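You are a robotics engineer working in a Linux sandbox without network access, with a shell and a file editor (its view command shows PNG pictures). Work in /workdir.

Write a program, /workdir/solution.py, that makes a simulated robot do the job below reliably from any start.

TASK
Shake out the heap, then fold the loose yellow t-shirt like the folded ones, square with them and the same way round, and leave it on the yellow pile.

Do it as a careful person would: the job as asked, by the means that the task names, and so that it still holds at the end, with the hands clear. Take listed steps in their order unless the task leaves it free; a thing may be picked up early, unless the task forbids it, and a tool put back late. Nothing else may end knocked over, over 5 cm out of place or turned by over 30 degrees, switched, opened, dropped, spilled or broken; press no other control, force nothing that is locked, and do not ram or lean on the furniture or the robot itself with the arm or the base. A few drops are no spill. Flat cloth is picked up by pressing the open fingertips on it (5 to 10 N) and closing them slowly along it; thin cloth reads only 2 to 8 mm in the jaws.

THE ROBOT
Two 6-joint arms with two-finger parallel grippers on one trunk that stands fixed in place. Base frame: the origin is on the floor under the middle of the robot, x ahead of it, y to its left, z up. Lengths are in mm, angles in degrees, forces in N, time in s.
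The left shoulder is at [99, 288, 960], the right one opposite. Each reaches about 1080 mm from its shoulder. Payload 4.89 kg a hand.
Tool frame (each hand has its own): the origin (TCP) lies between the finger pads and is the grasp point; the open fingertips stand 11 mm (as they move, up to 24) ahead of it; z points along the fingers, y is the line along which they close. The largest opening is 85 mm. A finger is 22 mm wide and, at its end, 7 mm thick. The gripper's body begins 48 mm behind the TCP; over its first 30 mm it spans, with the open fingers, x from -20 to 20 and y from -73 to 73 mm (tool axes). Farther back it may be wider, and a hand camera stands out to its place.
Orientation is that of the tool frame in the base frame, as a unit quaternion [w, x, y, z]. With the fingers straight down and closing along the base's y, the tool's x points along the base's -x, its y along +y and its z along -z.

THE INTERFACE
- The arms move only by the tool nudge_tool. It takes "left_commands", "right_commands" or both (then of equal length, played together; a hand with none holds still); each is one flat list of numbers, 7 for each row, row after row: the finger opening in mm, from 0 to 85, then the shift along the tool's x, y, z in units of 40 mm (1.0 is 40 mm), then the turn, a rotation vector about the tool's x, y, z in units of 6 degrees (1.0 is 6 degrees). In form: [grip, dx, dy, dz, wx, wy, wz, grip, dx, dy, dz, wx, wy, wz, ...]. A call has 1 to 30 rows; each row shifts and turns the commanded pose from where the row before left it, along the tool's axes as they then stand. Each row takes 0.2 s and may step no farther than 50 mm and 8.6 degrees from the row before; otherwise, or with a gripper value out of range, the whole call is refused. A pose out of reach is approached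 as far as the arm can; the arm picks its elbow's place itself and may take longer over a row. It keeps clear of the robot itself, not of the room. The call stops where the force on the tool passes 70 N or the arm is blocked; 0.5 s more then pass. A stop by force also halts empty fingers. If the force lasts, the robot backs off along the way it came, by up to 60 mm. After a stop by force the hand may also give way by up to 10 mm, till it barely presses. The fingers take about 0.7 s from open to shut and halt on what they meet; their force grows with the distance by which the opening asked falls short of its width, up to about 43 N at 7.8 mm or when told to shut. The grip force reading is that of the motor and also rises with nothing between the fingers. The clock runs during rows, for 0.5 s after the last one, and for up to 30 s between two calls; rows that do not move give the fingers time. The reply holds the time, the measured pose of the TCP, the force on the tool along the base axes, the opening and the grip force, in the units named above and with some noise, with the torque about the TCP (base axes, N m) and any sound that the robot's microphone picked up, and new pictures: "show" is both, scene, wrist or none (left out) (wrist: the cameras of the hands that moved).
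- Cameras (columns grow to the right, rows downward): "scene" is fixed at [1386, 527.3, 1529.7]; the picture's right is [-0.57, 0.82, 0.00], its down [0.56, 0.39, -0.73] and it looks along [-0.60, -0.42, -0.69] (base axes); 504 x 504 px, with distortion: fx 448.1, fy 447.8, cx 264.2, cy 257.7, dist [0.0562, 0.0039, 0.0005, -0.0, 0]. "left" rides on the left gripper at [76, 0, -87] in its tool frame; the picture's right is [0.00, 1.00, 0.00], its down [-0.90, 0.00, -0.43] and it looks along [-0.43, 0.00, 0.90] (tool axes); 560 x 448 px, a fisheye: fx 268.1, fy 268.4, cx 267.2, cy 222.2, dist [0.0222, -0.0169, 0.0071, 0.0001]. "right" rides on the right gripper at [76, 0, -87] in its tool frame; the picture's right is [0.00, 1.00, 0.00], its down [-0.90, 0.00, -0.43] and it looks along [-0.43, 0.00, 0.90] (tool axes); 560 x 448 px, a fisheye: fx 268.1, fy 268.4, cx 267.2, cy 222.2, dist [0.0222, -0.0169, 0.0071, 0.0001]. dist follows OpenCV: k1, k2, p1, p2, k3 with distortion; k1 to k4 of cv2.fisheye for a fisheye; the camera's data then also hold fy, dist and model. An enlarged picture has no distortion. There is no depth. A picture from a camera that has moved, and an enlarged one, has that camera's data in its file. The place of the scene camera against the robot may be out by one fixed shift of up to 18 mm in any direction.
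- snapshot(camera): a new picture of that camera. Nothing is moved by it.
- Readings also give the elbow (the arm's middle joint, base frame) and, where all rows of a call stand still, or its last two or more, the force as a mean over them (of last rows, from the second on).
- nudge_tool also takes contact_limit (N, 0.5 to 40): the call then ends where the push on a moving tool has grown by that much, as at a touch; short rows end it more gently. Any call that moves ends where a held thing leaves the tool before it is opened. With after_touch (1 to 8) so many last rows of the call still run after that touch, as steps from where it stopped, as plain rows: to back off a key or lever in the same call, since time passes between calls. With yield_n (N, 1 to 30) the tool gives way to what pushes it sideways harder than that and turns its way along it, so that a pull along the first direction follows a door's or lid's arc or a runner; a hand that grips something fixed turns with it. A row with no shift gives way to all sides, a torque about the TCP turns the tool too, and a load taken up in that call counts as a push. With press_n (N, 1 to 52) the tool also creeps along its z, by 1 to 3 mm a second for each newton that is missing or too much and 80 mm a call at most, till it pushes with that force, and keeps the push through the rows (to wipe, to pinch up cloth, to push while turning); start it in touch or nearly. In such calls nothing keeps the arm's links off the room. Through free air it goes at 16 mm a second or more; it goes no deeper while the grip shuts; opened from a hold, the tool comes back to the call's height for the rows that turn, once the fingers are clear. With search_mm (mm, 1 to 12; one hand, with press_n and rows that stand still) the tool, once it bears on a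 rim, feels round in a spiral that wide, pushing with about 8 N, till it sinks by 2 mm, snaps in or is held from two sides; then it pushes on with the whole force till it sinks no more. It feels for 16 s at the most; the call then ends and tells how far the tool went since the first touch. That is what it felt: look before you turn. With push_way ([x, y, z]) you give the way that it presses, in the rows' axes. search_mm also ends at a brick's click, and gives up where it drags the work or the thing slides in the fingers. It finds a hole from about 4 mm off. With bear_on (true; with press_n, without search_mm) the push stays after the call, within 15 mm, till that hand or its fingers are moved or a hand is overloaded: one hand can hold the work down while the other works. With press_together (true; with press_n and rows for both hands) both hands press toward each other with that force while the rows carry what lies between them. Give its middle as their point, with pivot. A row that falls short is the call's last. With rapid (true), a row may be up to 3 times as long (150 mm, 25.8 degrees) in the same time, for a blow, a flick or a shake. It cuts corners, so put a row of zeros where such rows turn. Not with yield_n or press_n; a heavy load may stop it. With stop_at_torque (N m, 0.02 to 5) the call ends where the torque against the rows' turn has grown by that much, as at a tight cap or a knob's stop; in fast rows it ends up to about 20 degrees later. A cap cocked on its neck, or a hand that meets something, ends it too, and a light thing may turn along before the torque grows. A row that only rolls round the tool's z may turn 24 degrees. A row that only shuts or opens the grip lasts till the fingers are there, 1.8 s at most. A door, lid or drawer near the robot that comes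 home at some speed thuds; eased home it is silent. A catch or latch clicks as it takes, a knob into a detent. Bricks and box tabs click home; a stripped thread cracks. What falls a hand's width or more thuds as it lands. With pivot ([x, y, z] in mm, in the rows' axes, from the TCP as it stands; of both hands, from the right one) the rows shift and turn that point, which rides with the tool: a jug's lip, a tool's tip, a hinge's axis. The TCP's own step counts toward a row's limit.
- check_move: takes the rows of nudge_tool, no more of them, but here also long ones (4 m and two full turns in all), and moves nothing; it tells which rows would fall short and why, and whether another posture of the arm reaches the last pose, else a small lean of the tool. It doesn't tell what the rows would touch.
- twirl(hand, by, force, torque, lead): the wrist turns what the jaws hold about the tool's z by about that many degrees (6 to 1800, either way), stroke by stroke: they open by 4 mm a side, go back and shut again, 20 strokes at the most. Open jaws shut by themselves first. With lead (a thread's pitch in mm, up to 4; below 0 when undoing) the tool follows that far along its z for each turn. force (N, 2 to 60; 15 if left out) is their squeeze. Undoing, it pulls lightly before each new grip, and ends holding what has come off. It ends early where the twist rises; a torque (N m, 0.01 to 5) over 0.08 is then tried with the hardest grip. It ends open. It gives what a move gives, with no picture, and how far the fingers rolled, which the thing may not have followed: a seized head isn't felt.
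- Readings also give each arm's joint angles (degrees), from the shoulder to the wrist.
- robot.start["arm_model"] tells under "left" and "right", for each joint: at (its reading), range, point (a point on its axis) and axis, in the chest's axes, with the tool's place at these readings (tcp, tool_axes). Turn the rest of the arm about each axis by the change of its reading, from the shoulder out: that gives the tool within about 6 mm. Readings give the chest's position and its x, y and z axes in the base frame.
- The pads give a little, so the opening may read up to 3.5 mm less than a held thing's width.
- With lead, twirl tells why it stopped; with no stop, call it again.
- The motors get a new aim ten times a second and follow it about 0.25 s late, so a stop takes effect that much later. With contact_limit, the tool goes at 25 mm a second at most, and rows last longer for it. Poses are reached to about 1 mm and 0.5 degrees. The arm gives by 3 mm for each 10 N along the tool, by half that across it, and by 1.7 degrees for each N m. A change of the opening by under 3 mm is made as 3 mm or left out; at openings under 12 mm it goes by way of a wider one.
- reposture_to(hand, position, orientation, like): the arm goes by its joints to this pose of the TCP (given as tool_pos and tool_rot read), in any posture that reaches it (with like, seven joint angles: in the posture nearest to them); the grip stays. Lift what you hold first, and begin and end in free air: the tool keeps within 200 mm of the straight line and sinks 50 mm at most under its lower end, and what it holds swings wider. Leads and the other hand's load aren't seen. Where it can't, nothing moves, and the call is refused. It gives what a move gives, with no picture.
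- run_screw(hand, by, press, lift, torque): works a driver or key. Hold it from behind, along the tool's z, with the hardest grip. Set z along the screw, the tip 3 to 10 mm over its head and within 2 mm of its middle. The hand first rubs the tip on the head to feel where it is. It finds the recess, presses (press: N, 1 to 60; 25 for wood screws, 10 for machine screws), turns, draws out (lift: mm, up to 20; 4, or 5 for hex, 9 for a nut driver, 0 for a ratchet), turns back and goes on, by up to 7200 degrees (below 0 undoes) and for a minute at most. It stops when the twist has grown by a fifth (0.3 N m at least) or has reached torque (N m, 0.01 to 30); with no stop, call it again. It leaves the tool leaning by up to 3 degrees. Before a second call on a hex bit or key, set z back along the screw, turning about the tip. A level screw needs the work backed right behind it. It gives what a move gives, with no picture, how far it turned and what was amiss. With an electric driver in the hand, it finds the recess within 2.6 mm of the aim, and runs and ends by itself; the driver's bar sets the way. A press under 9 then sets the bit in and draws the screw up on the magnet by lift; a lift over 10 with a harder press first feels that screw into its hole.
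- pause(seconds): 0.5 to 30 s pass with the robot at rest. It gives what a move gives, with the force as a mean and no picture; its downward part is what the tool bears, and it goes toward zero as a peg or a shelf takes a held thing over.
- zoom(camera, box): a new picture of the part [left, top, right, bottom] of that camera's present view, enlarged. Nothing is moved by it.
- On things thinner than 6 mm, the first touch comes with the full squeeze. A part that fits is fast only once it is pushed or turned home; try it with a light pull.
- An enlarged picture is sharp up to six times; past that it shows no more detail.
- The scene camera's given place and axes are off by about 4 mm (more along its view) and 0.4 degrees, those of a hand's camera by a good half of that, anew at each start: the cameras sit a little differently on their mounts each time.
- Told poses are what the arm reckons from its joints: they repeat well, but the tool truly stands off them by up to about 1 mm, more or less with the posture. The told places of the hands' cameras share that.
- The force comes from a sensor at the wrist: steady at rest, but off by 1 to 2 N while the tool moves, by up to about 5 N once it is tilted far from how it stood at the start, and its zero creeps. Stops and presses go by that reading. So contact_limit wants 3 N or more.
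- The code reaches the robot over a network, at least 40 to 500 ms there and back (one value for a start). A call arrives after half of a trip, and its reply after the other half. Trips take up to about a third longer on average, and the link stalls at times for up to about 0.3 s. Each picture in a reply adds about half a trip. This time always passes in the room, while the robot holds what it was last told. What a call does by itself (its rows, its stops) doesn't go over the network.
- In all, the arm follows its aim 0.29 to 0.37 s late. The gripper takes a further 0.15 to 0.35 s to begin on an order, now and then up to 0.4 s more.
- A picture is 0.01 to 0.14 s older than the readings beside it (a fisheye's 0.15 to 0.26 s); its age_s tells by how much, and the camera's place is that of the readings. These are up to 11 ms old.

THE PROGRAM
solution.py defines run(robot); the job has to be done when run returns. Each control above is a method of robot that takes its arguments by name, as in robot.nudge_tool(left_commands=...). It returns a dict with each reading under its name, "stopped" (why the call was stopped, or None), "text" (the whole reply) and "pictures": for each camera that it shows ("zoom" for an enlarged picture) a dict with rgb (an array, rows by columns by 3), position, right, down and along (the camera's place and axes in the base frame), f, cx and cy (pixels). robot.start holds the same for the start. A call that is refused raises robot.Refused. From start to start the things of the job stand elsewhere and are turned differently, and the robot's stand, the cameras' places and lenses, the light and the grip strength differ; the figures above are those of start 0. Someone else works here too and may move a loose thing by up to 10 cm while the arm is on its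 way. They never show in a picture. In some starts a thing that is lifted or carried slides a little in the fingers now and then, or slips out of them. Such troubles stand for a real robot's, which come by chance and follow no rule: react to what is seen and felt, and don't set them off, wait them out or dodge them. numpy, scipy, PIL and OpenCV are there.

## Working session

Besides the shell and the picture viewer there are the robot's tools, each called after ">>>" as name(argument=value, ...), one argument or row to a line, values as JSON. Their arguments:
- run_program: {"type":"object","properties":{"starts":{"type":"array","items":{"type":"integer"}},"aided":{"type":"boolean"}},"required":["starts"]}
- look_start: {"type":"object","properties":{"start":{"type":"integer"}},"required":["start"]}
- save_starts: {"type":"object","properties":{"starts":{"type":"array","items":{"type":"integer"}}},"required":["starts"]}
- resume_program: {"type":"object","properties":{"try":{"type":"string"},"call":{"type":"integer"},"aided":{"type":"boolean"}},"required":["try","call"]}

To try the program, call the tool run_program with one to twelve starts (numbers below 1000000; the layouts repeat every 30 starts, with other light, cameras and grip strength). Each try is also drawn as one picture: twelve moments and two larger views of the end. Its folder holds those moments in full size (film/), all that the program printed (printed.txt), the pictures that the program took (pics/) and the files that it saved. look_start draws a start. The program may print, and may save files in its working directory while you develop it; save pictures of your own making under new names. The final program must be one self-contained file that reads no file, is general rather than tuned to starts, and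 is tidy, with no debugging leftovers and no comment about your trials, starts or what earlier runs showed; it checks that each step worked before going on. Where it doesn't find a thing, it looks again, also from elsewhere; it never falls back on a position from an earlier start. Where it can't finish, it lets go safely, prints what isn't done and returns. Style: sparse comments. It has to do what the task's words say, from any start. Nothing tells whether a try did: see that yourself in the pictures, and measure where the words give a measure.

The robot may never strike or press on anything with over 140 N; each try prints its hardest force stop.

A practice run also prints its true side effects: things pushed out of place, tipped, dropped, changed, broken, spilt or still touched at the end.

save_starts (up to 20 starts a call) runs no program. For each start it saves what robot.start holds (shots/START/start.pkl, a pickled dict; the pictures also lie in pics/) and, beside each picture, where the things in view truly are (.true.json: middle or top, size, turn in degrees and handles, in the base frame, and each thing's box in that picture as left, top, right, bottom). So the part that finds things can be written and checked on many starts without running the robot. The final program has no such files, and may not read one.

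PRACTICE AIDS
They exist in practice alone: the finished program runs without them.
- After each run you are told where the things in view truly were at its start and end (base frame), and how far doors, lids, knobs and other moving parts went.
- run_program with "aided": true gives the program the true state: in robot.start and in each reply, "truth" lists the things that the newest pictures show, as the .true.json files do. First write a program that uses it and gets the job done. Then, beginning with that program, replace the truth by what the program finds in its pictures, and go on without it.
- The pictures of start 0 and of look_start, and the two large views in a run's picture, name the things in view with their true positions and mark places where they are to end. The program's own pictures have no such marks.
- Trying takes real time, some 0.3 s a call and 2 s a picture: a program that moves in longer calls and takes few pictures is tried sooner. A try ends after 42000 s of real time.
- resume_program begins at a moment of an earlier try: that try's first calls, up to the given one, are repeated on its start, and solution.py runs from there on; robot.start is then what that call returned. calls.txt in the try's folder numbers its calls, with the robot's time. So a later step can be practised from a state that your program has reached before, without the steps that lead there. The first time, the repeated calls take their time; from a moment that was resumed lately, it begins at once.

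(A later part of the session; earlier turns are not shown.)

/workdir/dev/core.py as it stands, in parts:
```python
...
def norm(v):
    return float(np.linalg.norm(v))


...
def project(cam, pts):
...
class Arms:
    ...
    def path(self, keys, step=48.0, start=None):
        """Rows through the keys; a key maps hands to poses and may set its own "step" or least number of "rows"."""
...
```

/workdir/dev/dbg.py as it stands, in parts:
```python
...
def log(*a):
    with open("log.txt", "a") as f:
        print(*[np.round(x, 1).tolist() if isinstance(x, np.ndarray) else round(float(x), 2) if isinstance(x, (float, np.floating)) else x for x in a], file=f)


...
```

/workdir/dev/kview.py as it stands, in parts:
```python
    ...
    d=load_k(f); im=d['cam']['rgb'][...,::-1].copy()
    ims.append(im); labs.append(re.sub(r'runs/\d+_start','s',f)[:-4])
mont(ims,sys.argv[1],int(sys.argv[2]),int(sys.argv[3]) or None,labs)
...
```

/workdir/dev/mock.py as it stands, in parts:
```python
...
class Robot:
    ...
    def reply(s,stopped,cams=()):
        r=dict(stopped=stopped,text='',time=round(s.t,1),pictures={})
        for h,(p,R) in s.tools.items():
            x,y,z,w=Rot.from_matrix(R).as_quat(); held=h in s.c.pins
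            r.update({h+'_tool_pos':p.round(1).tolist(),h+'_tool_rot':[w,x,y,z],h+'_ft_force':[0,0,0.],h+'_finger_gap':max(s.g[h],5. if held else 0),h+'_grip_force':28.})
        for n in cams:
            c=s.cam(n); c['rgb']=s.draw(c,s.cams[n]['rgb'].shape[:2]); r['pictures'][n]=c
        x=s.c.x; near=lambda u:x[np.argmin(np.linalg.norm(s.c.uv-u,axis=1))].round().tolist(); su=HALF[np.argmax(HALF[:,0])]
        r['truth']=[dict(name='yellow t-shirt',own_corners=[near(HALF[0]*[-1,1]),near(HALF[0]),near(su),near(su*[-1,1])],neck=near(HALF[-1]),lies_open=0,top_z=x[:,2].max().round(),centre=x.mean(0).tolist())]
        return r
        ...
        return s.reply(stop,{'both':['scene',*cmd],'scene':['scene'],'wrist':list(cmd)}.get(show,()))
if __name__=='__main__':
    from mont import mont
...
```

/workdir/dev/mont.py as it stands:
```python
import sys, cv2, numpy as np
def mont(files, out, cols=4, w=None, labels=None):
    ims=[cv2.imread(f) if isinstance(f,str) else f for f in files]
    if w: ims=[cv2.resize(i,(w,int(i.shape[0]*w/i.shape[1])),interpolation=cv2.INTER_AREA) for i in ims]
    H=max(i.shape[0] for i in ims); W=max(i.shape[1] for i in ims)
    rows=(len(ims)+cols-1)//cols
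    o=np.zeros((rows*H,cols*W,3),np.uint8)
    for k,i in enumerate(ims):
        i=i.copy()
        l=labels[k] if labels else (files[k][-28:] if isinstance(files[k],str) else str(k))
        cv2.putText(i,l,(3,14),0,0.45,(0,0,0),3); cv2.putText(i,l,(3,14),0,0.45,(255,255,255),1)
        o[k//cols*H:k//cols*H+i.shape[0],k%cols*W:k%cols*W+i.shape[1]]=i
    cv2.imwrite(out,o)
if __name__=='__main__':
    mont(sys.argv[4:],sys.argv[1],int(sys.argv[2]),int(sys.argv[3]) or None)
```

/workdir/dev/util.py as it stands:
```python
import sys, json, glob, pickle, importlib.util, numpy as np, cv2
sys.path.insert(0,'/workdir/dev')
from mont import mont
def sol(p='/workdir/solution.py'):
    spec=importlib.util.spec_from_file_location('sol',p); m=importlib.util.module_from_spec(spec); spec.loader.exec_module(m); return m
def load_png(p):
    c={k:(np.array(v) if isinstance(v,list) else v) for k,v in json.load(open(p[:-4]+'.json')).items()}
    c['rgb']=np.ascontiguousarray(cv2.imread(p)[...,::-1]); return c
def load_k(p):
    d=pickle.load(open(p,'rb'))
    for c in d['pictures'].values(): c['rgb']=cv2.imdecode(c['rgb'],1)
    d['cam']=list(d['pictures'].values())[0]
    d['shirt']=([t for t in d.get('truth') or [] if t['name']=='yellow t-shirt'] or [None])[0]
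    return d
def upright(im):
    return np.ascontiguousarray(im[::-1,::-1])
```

View /workdir/view/a.png

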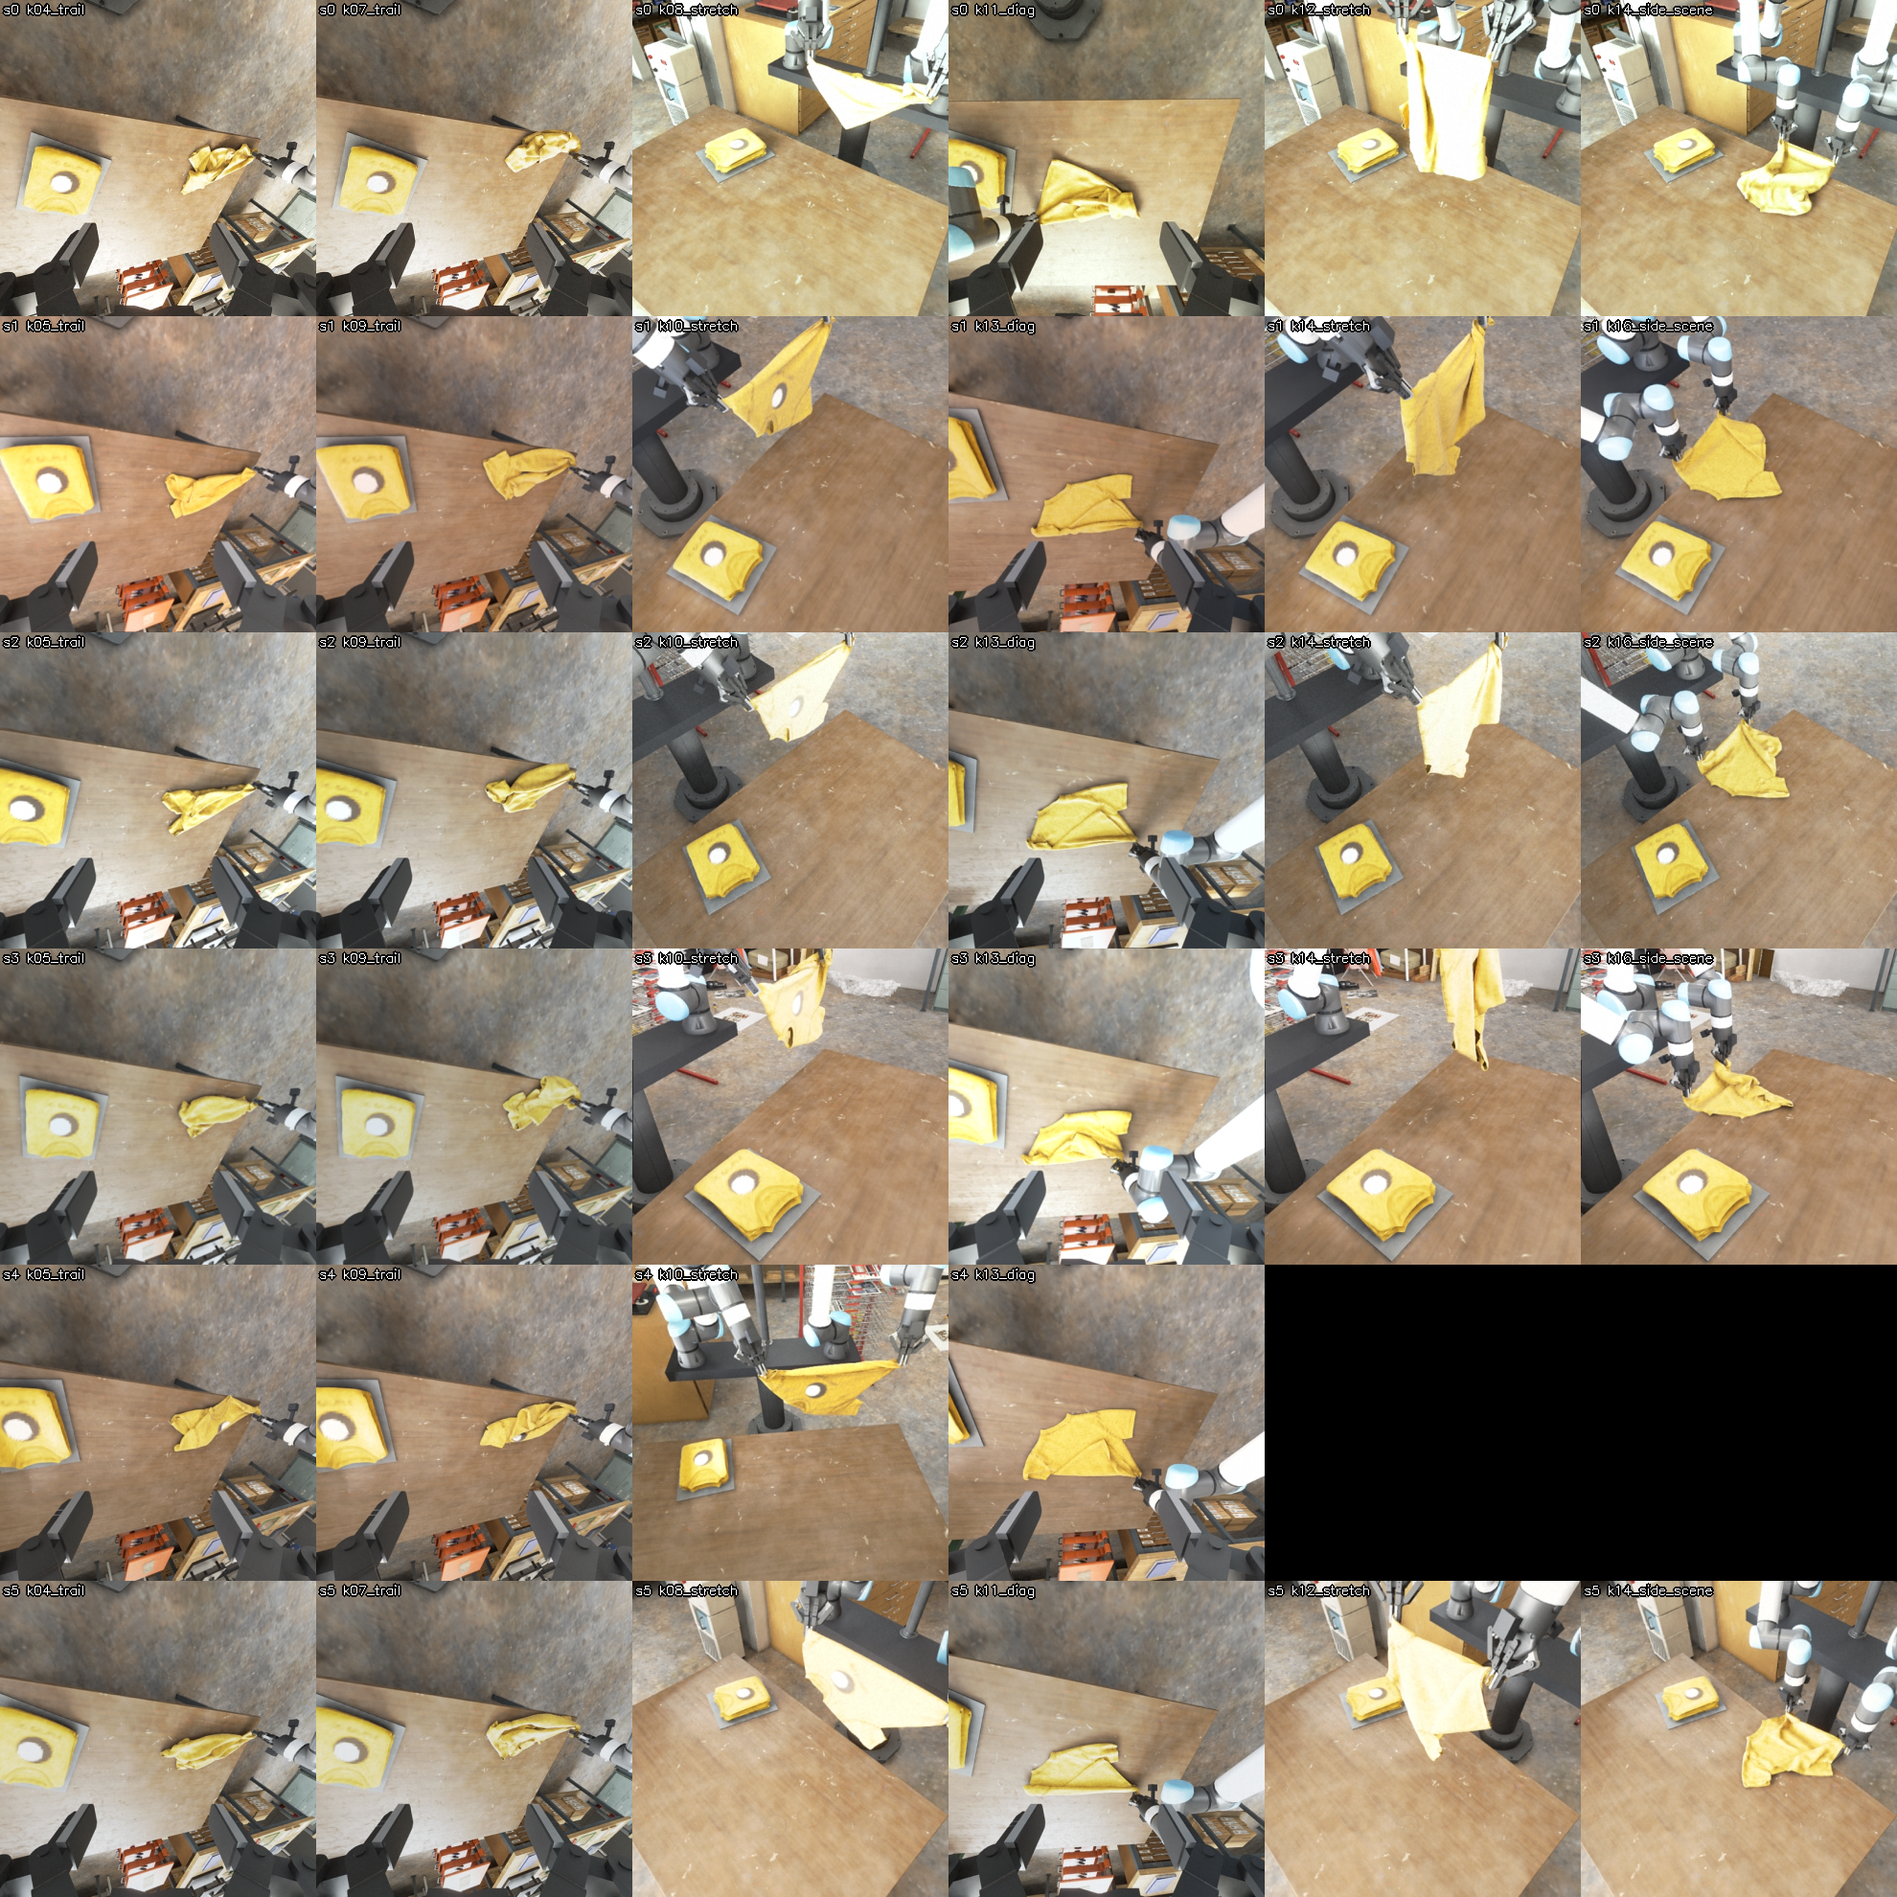

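View /workdir/view/b.png

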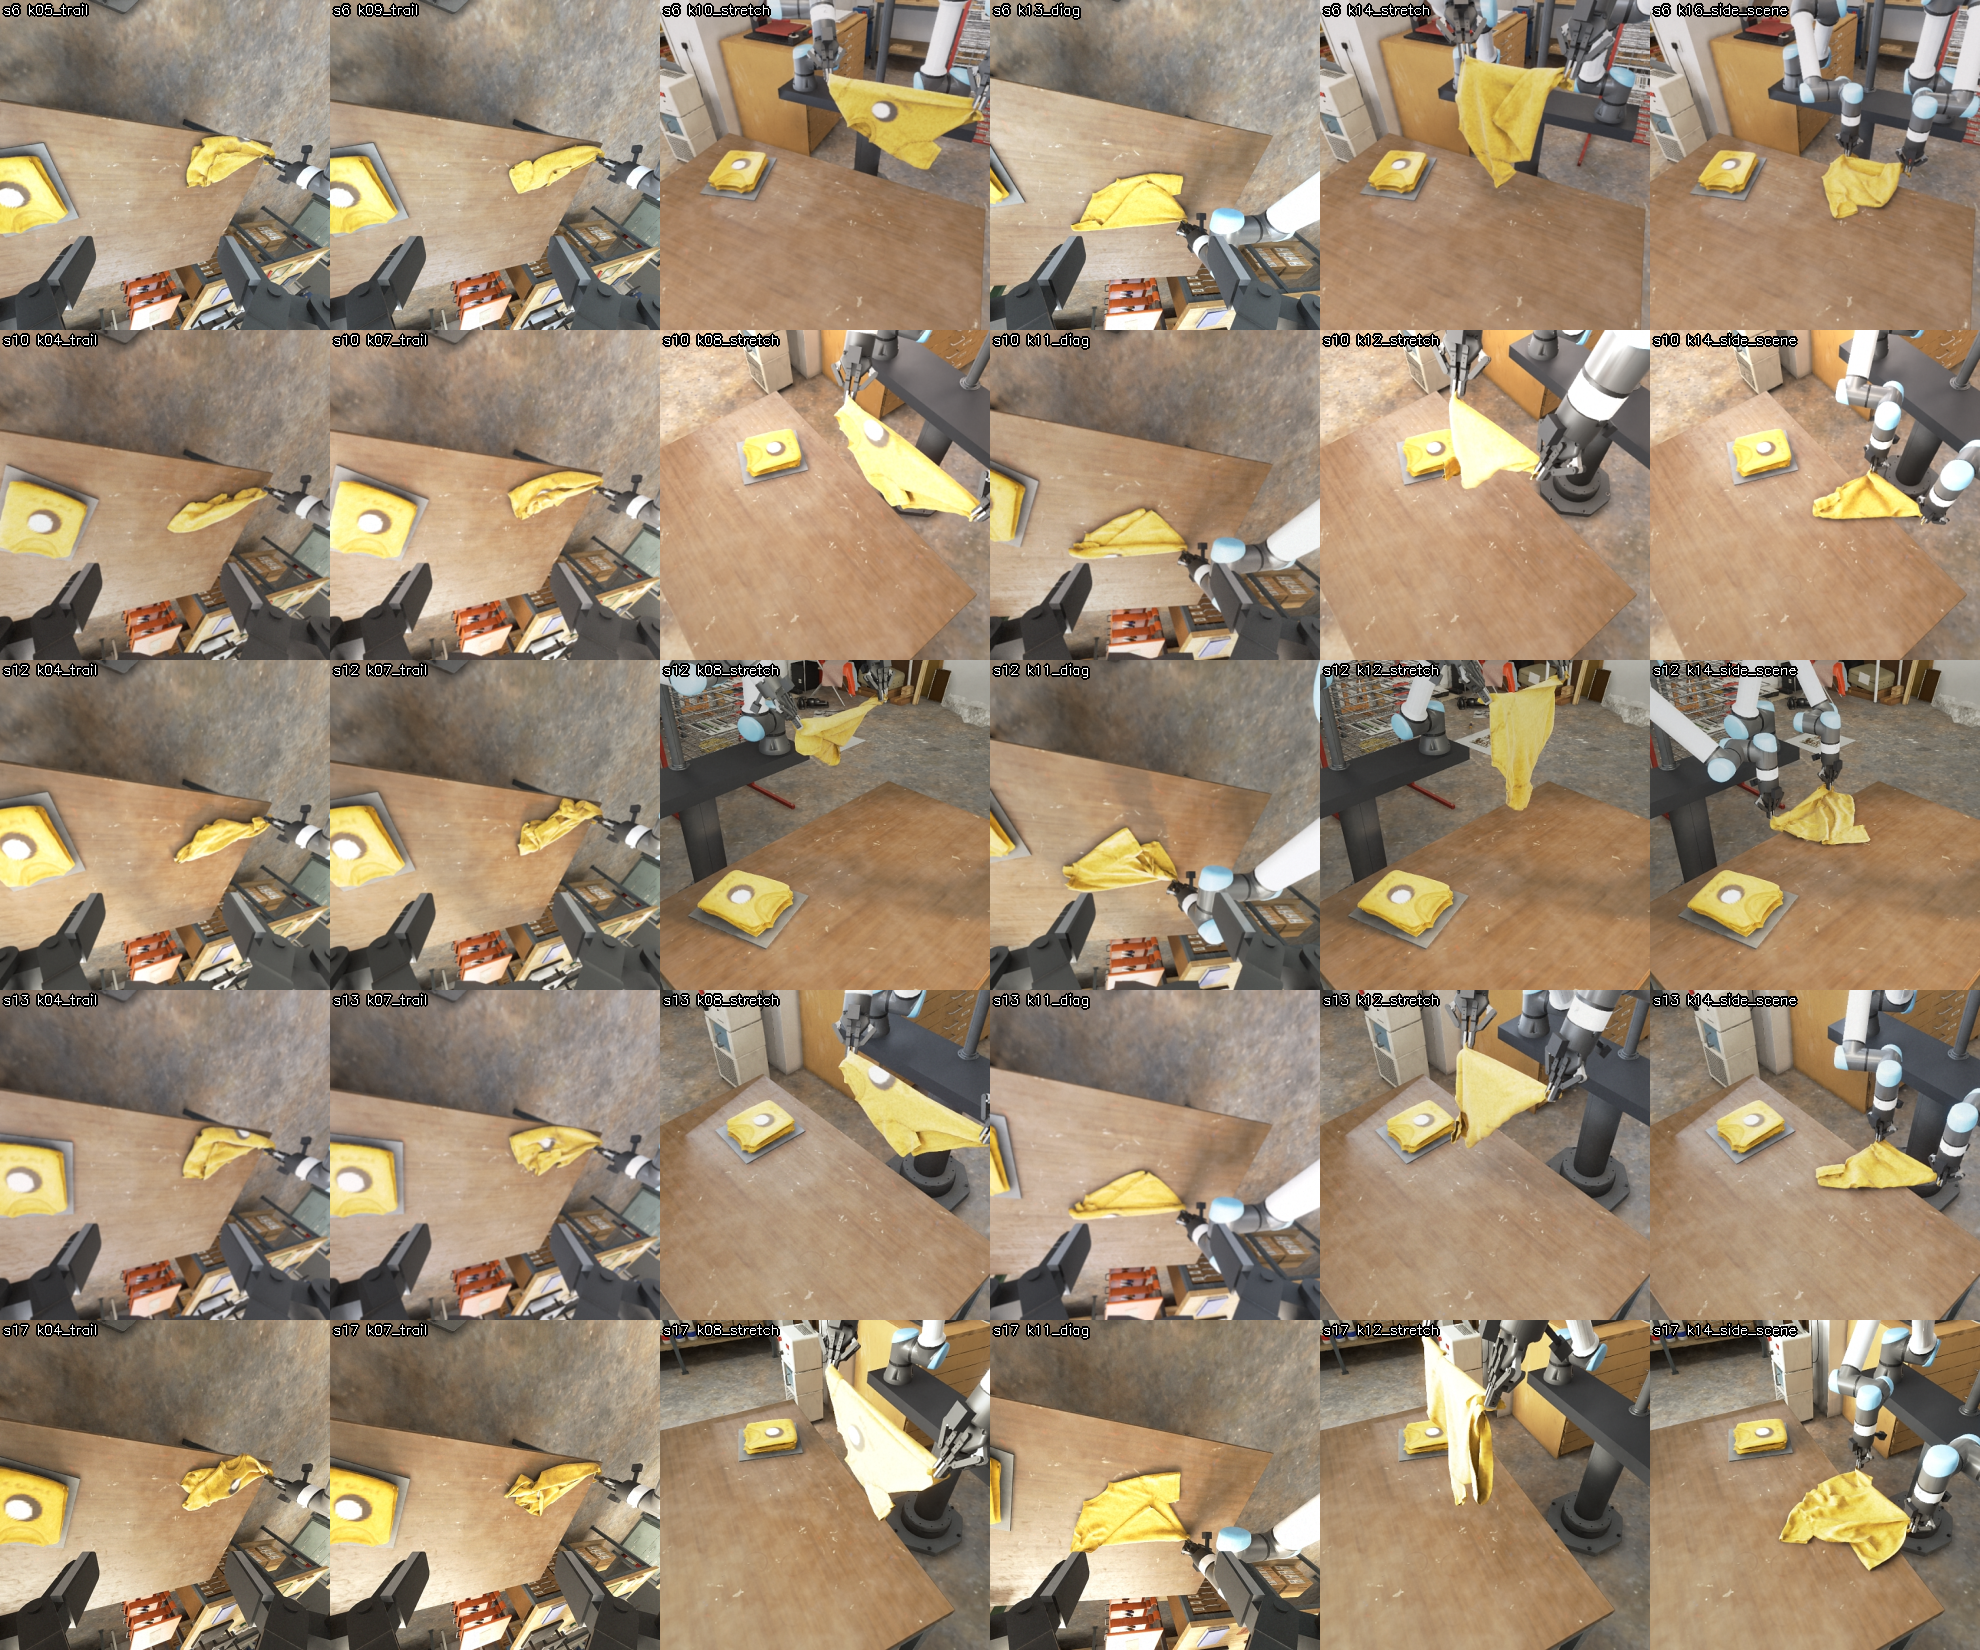

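```bash
cd /workdir; cat > dev/ortho.py <<'EOF'
import sys, glob, re
sys.path.insert(0,'/workdir/dev')
from util import *
S=sol()
def ortho(d, box=(600,1100,-120,560), z=744, mm=1.0, marks=True, grid=True):
    x0,x1,y0,y1=box
    xs=np.arange(x1,x0,-mm); ys=np.arange(y1,y0,-mm)
    G=np.stack(np.meshgrid(xs,ys,indexing='ij'),-1)
    px=S.project(d['cam'],np.dstack([G,np.full(G.shape[:2],z)])).astype(np.float32)
    im=cv2.remap(d['cam']['rgb'],px[...,0],px[...,1],cv2.INTER_CUBIC)[...,::-1].copy()
    P=lambda p:(int(round((y1-p[1])/mm)),int(round((x1-p[0])/mm)))
    if grid:
        for x in range(int(np.ceil(x0/100))*100,x1+1,100):
            for y in range(int(np.ceil(y0/100))*100,y1+1,100):
                cv2.drawMarker(im,P((x,y)),(255,0,0),cv2.MARKER_CROSS,7,1)
            cv2.putText(im,str(x),(2,P((x,0))[1]+4),0,0.35,(255,0,0),1)
        for y in range(int(np.ceil(y0/100))*100,y1+1,100):
            cv2.putText(im,str(y),(P((0,y))[0]-10,im.shape[0]-4),0,0.35,(255,0,0),1)
    t=d.get('shirt')
    if marks and t:
        for i,c in enumerate(t['own_corners']):
            cv2.circle(im,P(c),3,(0,0,255),-1); cv2.putText(im,str(i),(P(c)[0]+4,P(c)[1]),0,0.45,(0,0,255),1)
        cv2.circle(im,P(t['neck']),3,(255,0,255),-1)
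    return im,P
if __name__=='__main__':
    files=[]
    for p in sys.argv[5:]:
        files+=sorted(glob.glob(p),key=lambda s:[int(x) for x in re.findall(r'\d+',s)])
    box=tuple(int(v) for v in sys.argv[4].split(','))
    ims=[ortho(load_k(f),box,mm=float(sys.argv[3]))[0] for f in files]
    mont(ims,sys.argv[1],int(sys.argv[2]),None,[re.sub(r'runs/\d+_start','s',f)[:-4] for f in files])
EOF
python3 dev/ortho.py view/a.png 3 1.0 700,1080,-130,510 'runs/007_start*/k*_diag.pkl'; python3 -c "
import sys; sys.path.insert(0,'dev')
from util import *
d=load_k('runs/007_start4/k13_diag.pkl'); print(d['truth'])"
```

```text
[{'name': 'yellow pile', 'top': [743.0, -160.0, 808.0], 'size': [380.0, 240.0], 'yaw': -83.0}, {'name': 'yellow t-shirt', 'centre': [886.0, 210.0, 745.0], 'corners': [[692.0, 333.0, 742.0], [796.0, 29.0, 742.0], [1003.0, -29.0, 752.0], [992.0, 438.0, 765.0]], 'top_z': 772.0, 'own_corners': [[987.0, 438.0, 756.0], [803.0, 244.0, 754.0], [995.0, -34.0, 753.0], [691.0, 322.0, 743.0]], 'lies_open': 0.65, 'neck': [774.0, 79.0, 742.0]}]
```

View /workdir/view/a.png

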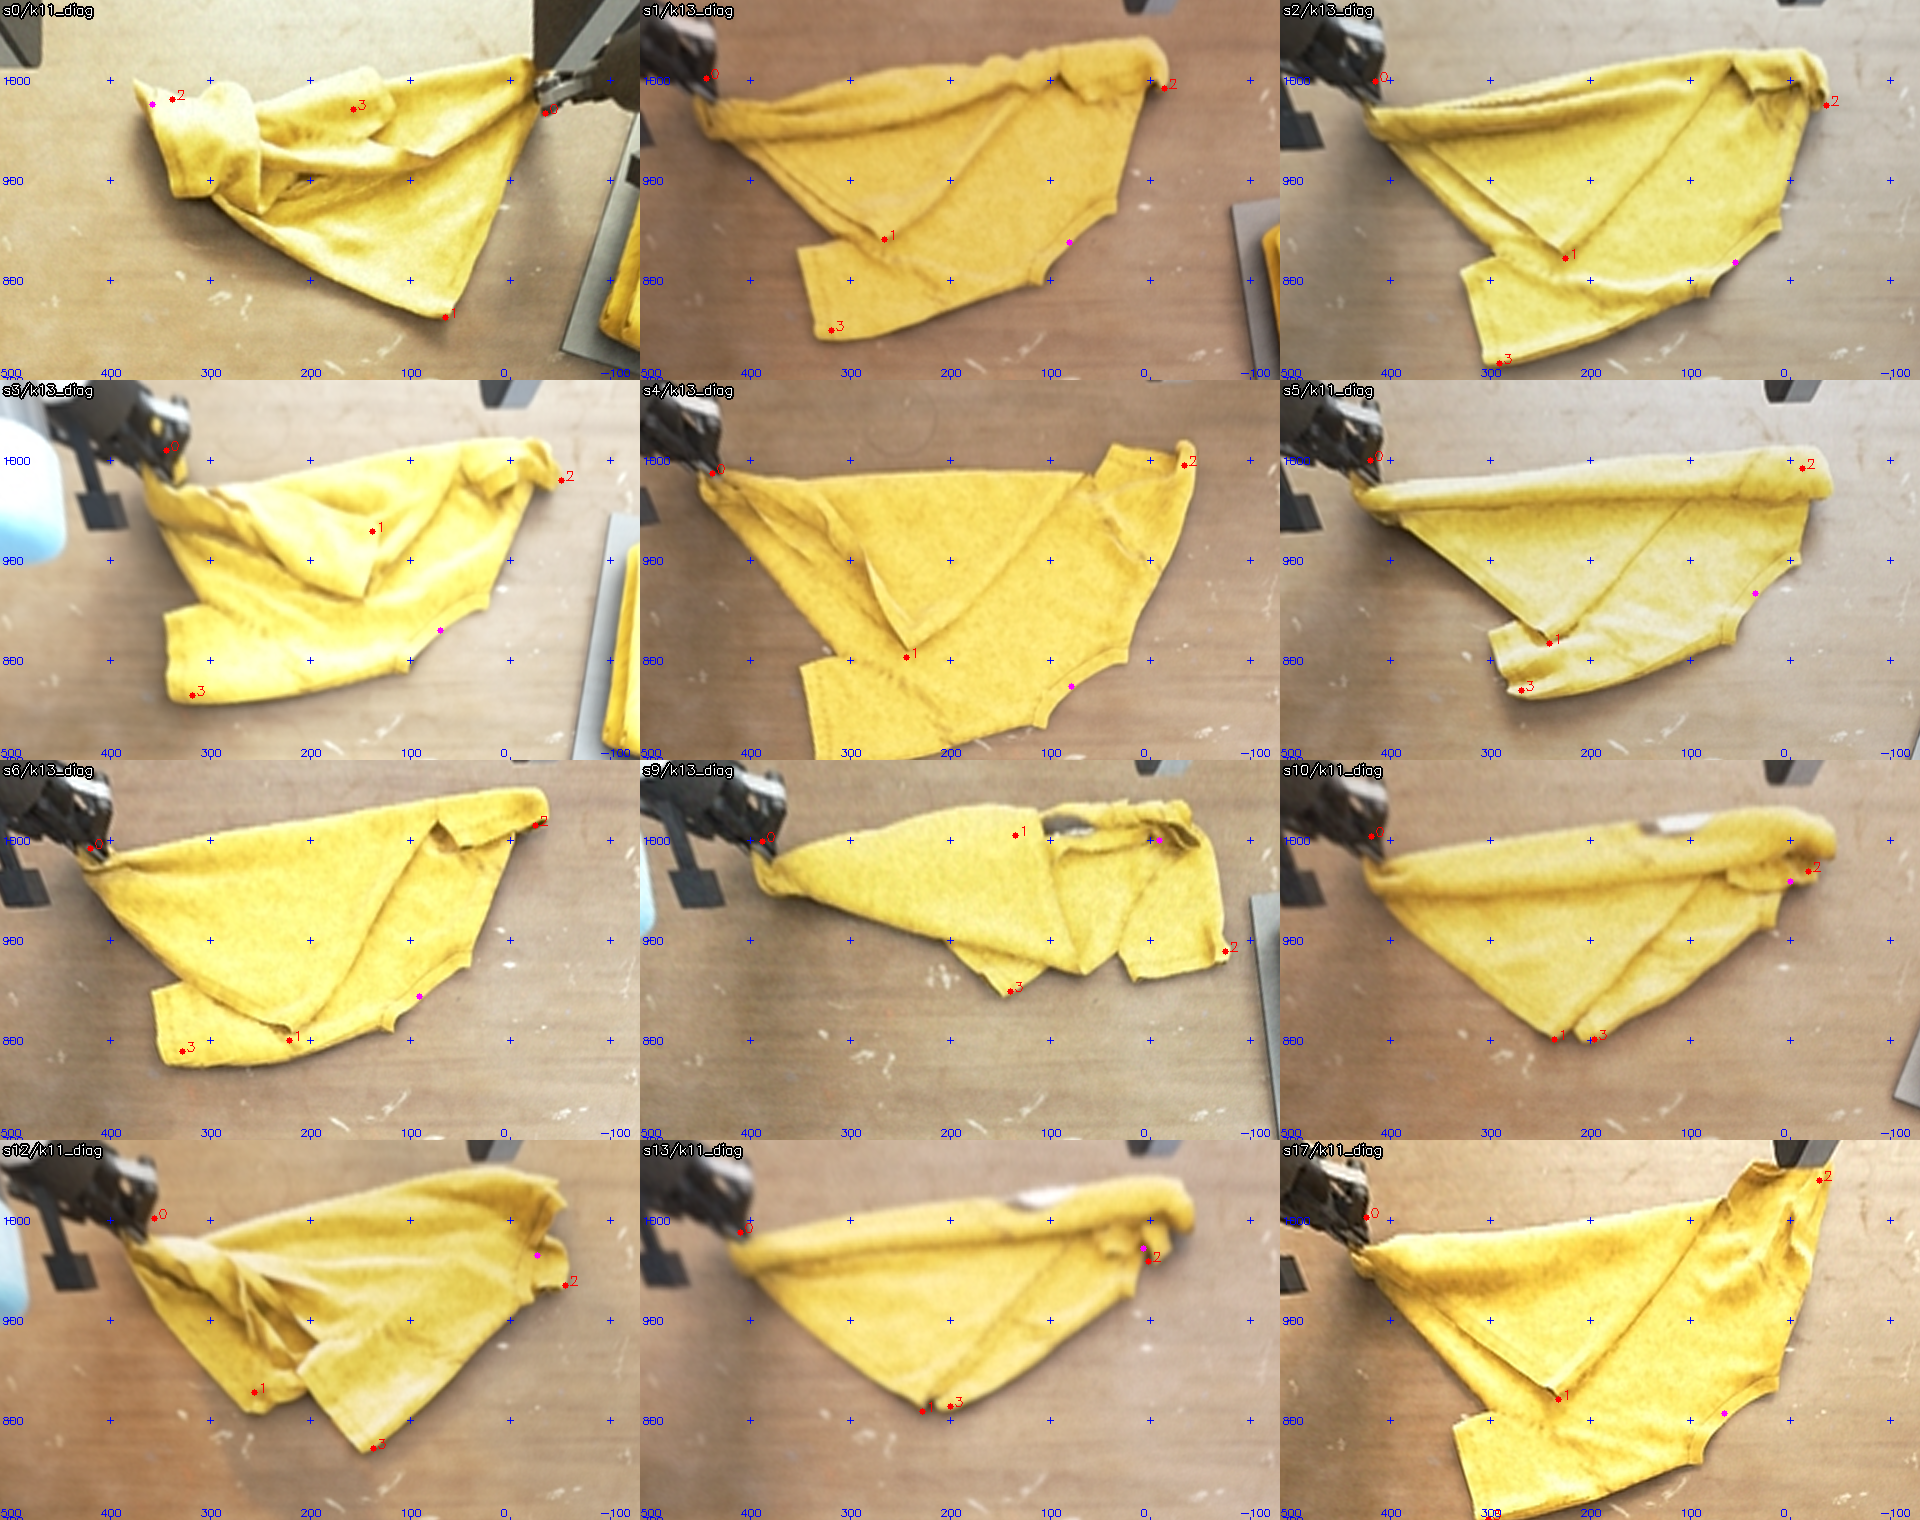

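```bash
cd /workdir; python3 - <<'EOF'
import sys, glob, re
sys.path.insert(0,'dev')
from util import *
for s in [0,1,2,3,4,5,6,9,10,12,13,17]:
    fs=sorted(glob.glob(f'runs/007_start{s}/k*.pkl'))
    L=open(f'runs/007_start{s}/log.txt').read()
    tl=re.findall(r'trail length ([\d.]+)',L); sp=re.findall(r'span ([\d.]+)',L)
    out=[]
    for f in fs:
        if re.search(r'_(hang|stretch)\.pkl',f):
            d=load_k(f); t=d['shirt']
            if not t: out.append('none'); continue
            c=np.array(t['own_corners']+[t['neck']])
            o='L'+str(np.linalg.norm(c-d['at']['left'][:3],axis=1).astype(int).tolist())
            if 'stretch' in f: o+=' R'+str(np.linalg.norm(c-d['at']['right'][:3],axis=1).astype(int).tolist())
            else: o+=' dz'+str((d['at']['left'][2]-c[:,2]).astype(int).tolist())
            out.append(o)
    print(s,tl,sp); [print('    ',o.replace(' ','')) for o in out]
EOF
python3 dev/ortho.py view/a.png 6 1.0 640,950,190,500 'runs/007_start*/k01_heap.pkl'
python3 -c "
import pickle
d=pickle.load(open('/workdir/shots/0/start.pkl','rb'))
print([j['range'] for j in d['arm_model']['left']['joints']] if 'joints' in d['arm_model']['left'] else d['arm_model']['left'])"
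```

```text
0 ['380.89', '338.69'] ['375.84', '260.16']
     L[161,83,343,365,360]dz[151,70,326,364,348]
     L[449,361,20,239,8]dz[448,356,8,232,2]
     L[379,337,20,195,9]R[16,281,372,214,374]
     L[264,12,346,382,413]R[16,260,443,291,415]
1 ['443.44', '446.4'] ['479.57', '310.08']
     L[447,294,26,436,213]dz[447,291,15,426,205]
     L[31,264,501,335,436]dz[-11,250,491,327,431]
     L[31,249,485,307,412]R[479,347,17,443,223]
     L[31,206,464,307,389]R[310,372,462,27,229]
2 ['456.25', '424.01'] ['455.48', '320.02']
     L[431,283,21,425,198]dz[423,271,13,403,192]
     L[25,258,497,327,438]dz[-22,254,485,321,437]
     L[26,252,462,329,412]R[450,319,31,443,218]
     L[25,236,457,321,385]R[316,421,460,7,231]
3 ['379.64', '349.74'] ['382.36', '244.61']
     L[412,246,26,400,162]dz[404,243,25,392,161]
     L[47,239,448,258,354]dz[-7,231,444,249,350]
     L[45,211,392,271,327]R[375,177,26,452,228]
     L[44,183,383,249,299]R[239,279,409,38,209]
4 ['425.0', '452.83'] ['480.37']
     L[493,334,20,472,253]dz[489,326,13,470,232]
     L[21,283,511,225,438]dz[4,277,510,217,438]
     L[22,258,472,323,423]R[476,332,25,460,236]
5 ['462.65', '428.16'] ['461.9', '308.18']
     L[455,302,24,435,215]dz[445,288,14,429,214]
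     L[25,266,491,346,437]dz[-11,260,483,336,437]
     L[26,250,446,322,418]R[454,332,29,408,178]
     L[27,178,437,307,379]R[302,360,448,26,224]
6 ['384.95', '416.52'] ['453.03', '274.01']
     L[471,320,28,432,210]dz[471,312,5,430,199]
     L[54,284,468,271,380]dz[11,276,467,257,379]
     L[53,269,455,274,367]R[467,331,24,443,225]
     L[47,233,425,272,338]R[278,181,405,72,170]
9 ['418.53', '381.59'] ['421.8', '307.59']
     L[440,274,24,380,153]dz[433,271,20,378,143]
     L[25,290,500,336,432]dz[-10,283,497,333,427]
     L[25,265,463,287,410]R[422,182,156,255,19]
     L[25,287,486,309,382]R[308,438,474,19,258]
10 ['472.36', '420.66'] ['452.54', '284.2']
     L[450,296,17,427,208]dz[427,275,11,423,201]
     L[31,290,498,338,445]dz[-12,278,493,328,440]
     L[33,273,435,309,425]R[451,358,87,334,101]
     L[30,281,430,291,379]R[285,37,316,18,247]
12 ['444.79', '372.25'] ['410.12', '334.75']
     L[445,275,25,383,154]dz[439,271,20,378,136]
     L[32,235,476,340,427]dz[-7,226,467,334,423]
     L[34,196,421,308,405]R[392,291,94,290,48]
     L[34,188,454,342,387]R[317,415,449,26,233]
13 ['397.12', '426.06'] ['452.9', '279.81']
     L[474,324,24,435,211]dz[472,317,8,432,197]
     L[20,270,491,328,433]dz[2,261,486,325,431]
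     L[21,267,418,297,422]R[448,343,72,325,92]
     L[21,272,428,283,386]R[275,26,324,23,243]
17 ['410.56', '434.87'] ['471.2', '344.62']
     L[492,333,17,473,251]dz[488,328,12,472,235]
     L[29,274,510,346,443]dz[-12,257,509,346,438]
     L[30,260,470,338,417]R[458,327,19,457,229]
     L[31,236,458,340,383]R[333,450,472,24,251]
{'at': [-16.57, 10.12, 0.0, 91.6, 101.75, 89.97, -16.56], 'range': [[-170.0, 170.0], [-95.0, 112.0], [0.0, 0.0], [2.0, 164.0], [-66.0, 273.0], [-170.0, 170.0], [-175.0, 175.0]], 'point': [[60.0, 420.0, 0.0], [99.4, 287.7, 0.0], [99.4, 287.7, 0.0], [133.6, 434.6, 418.4], [501.5, 544.1, 338.8], [537.7, 422.3, 338.8], [633.6, 450.8, 238.8]], 'axis': [[0.0, 0.0, -1.0], [-0.2852, 0.9585, 0.0], [0.0, 0.0, 0.0], [-0.2852, 0.9585, 0.0], [0.2852, -0.9585, 0.0], [0.9585, 0.2852, 0.0006], [-0.0007, 0.0003, 1.0]], 'slides': [False, False, False, False, False, False, False], 'tcp': [633.7, 450.8, 96.8], 'tool_axes': [[-1.0, -0.0001, -0.0007], [-0.0001, 1.0, -0.0003], [0.0007, -0.0003, -1.0]]}
```

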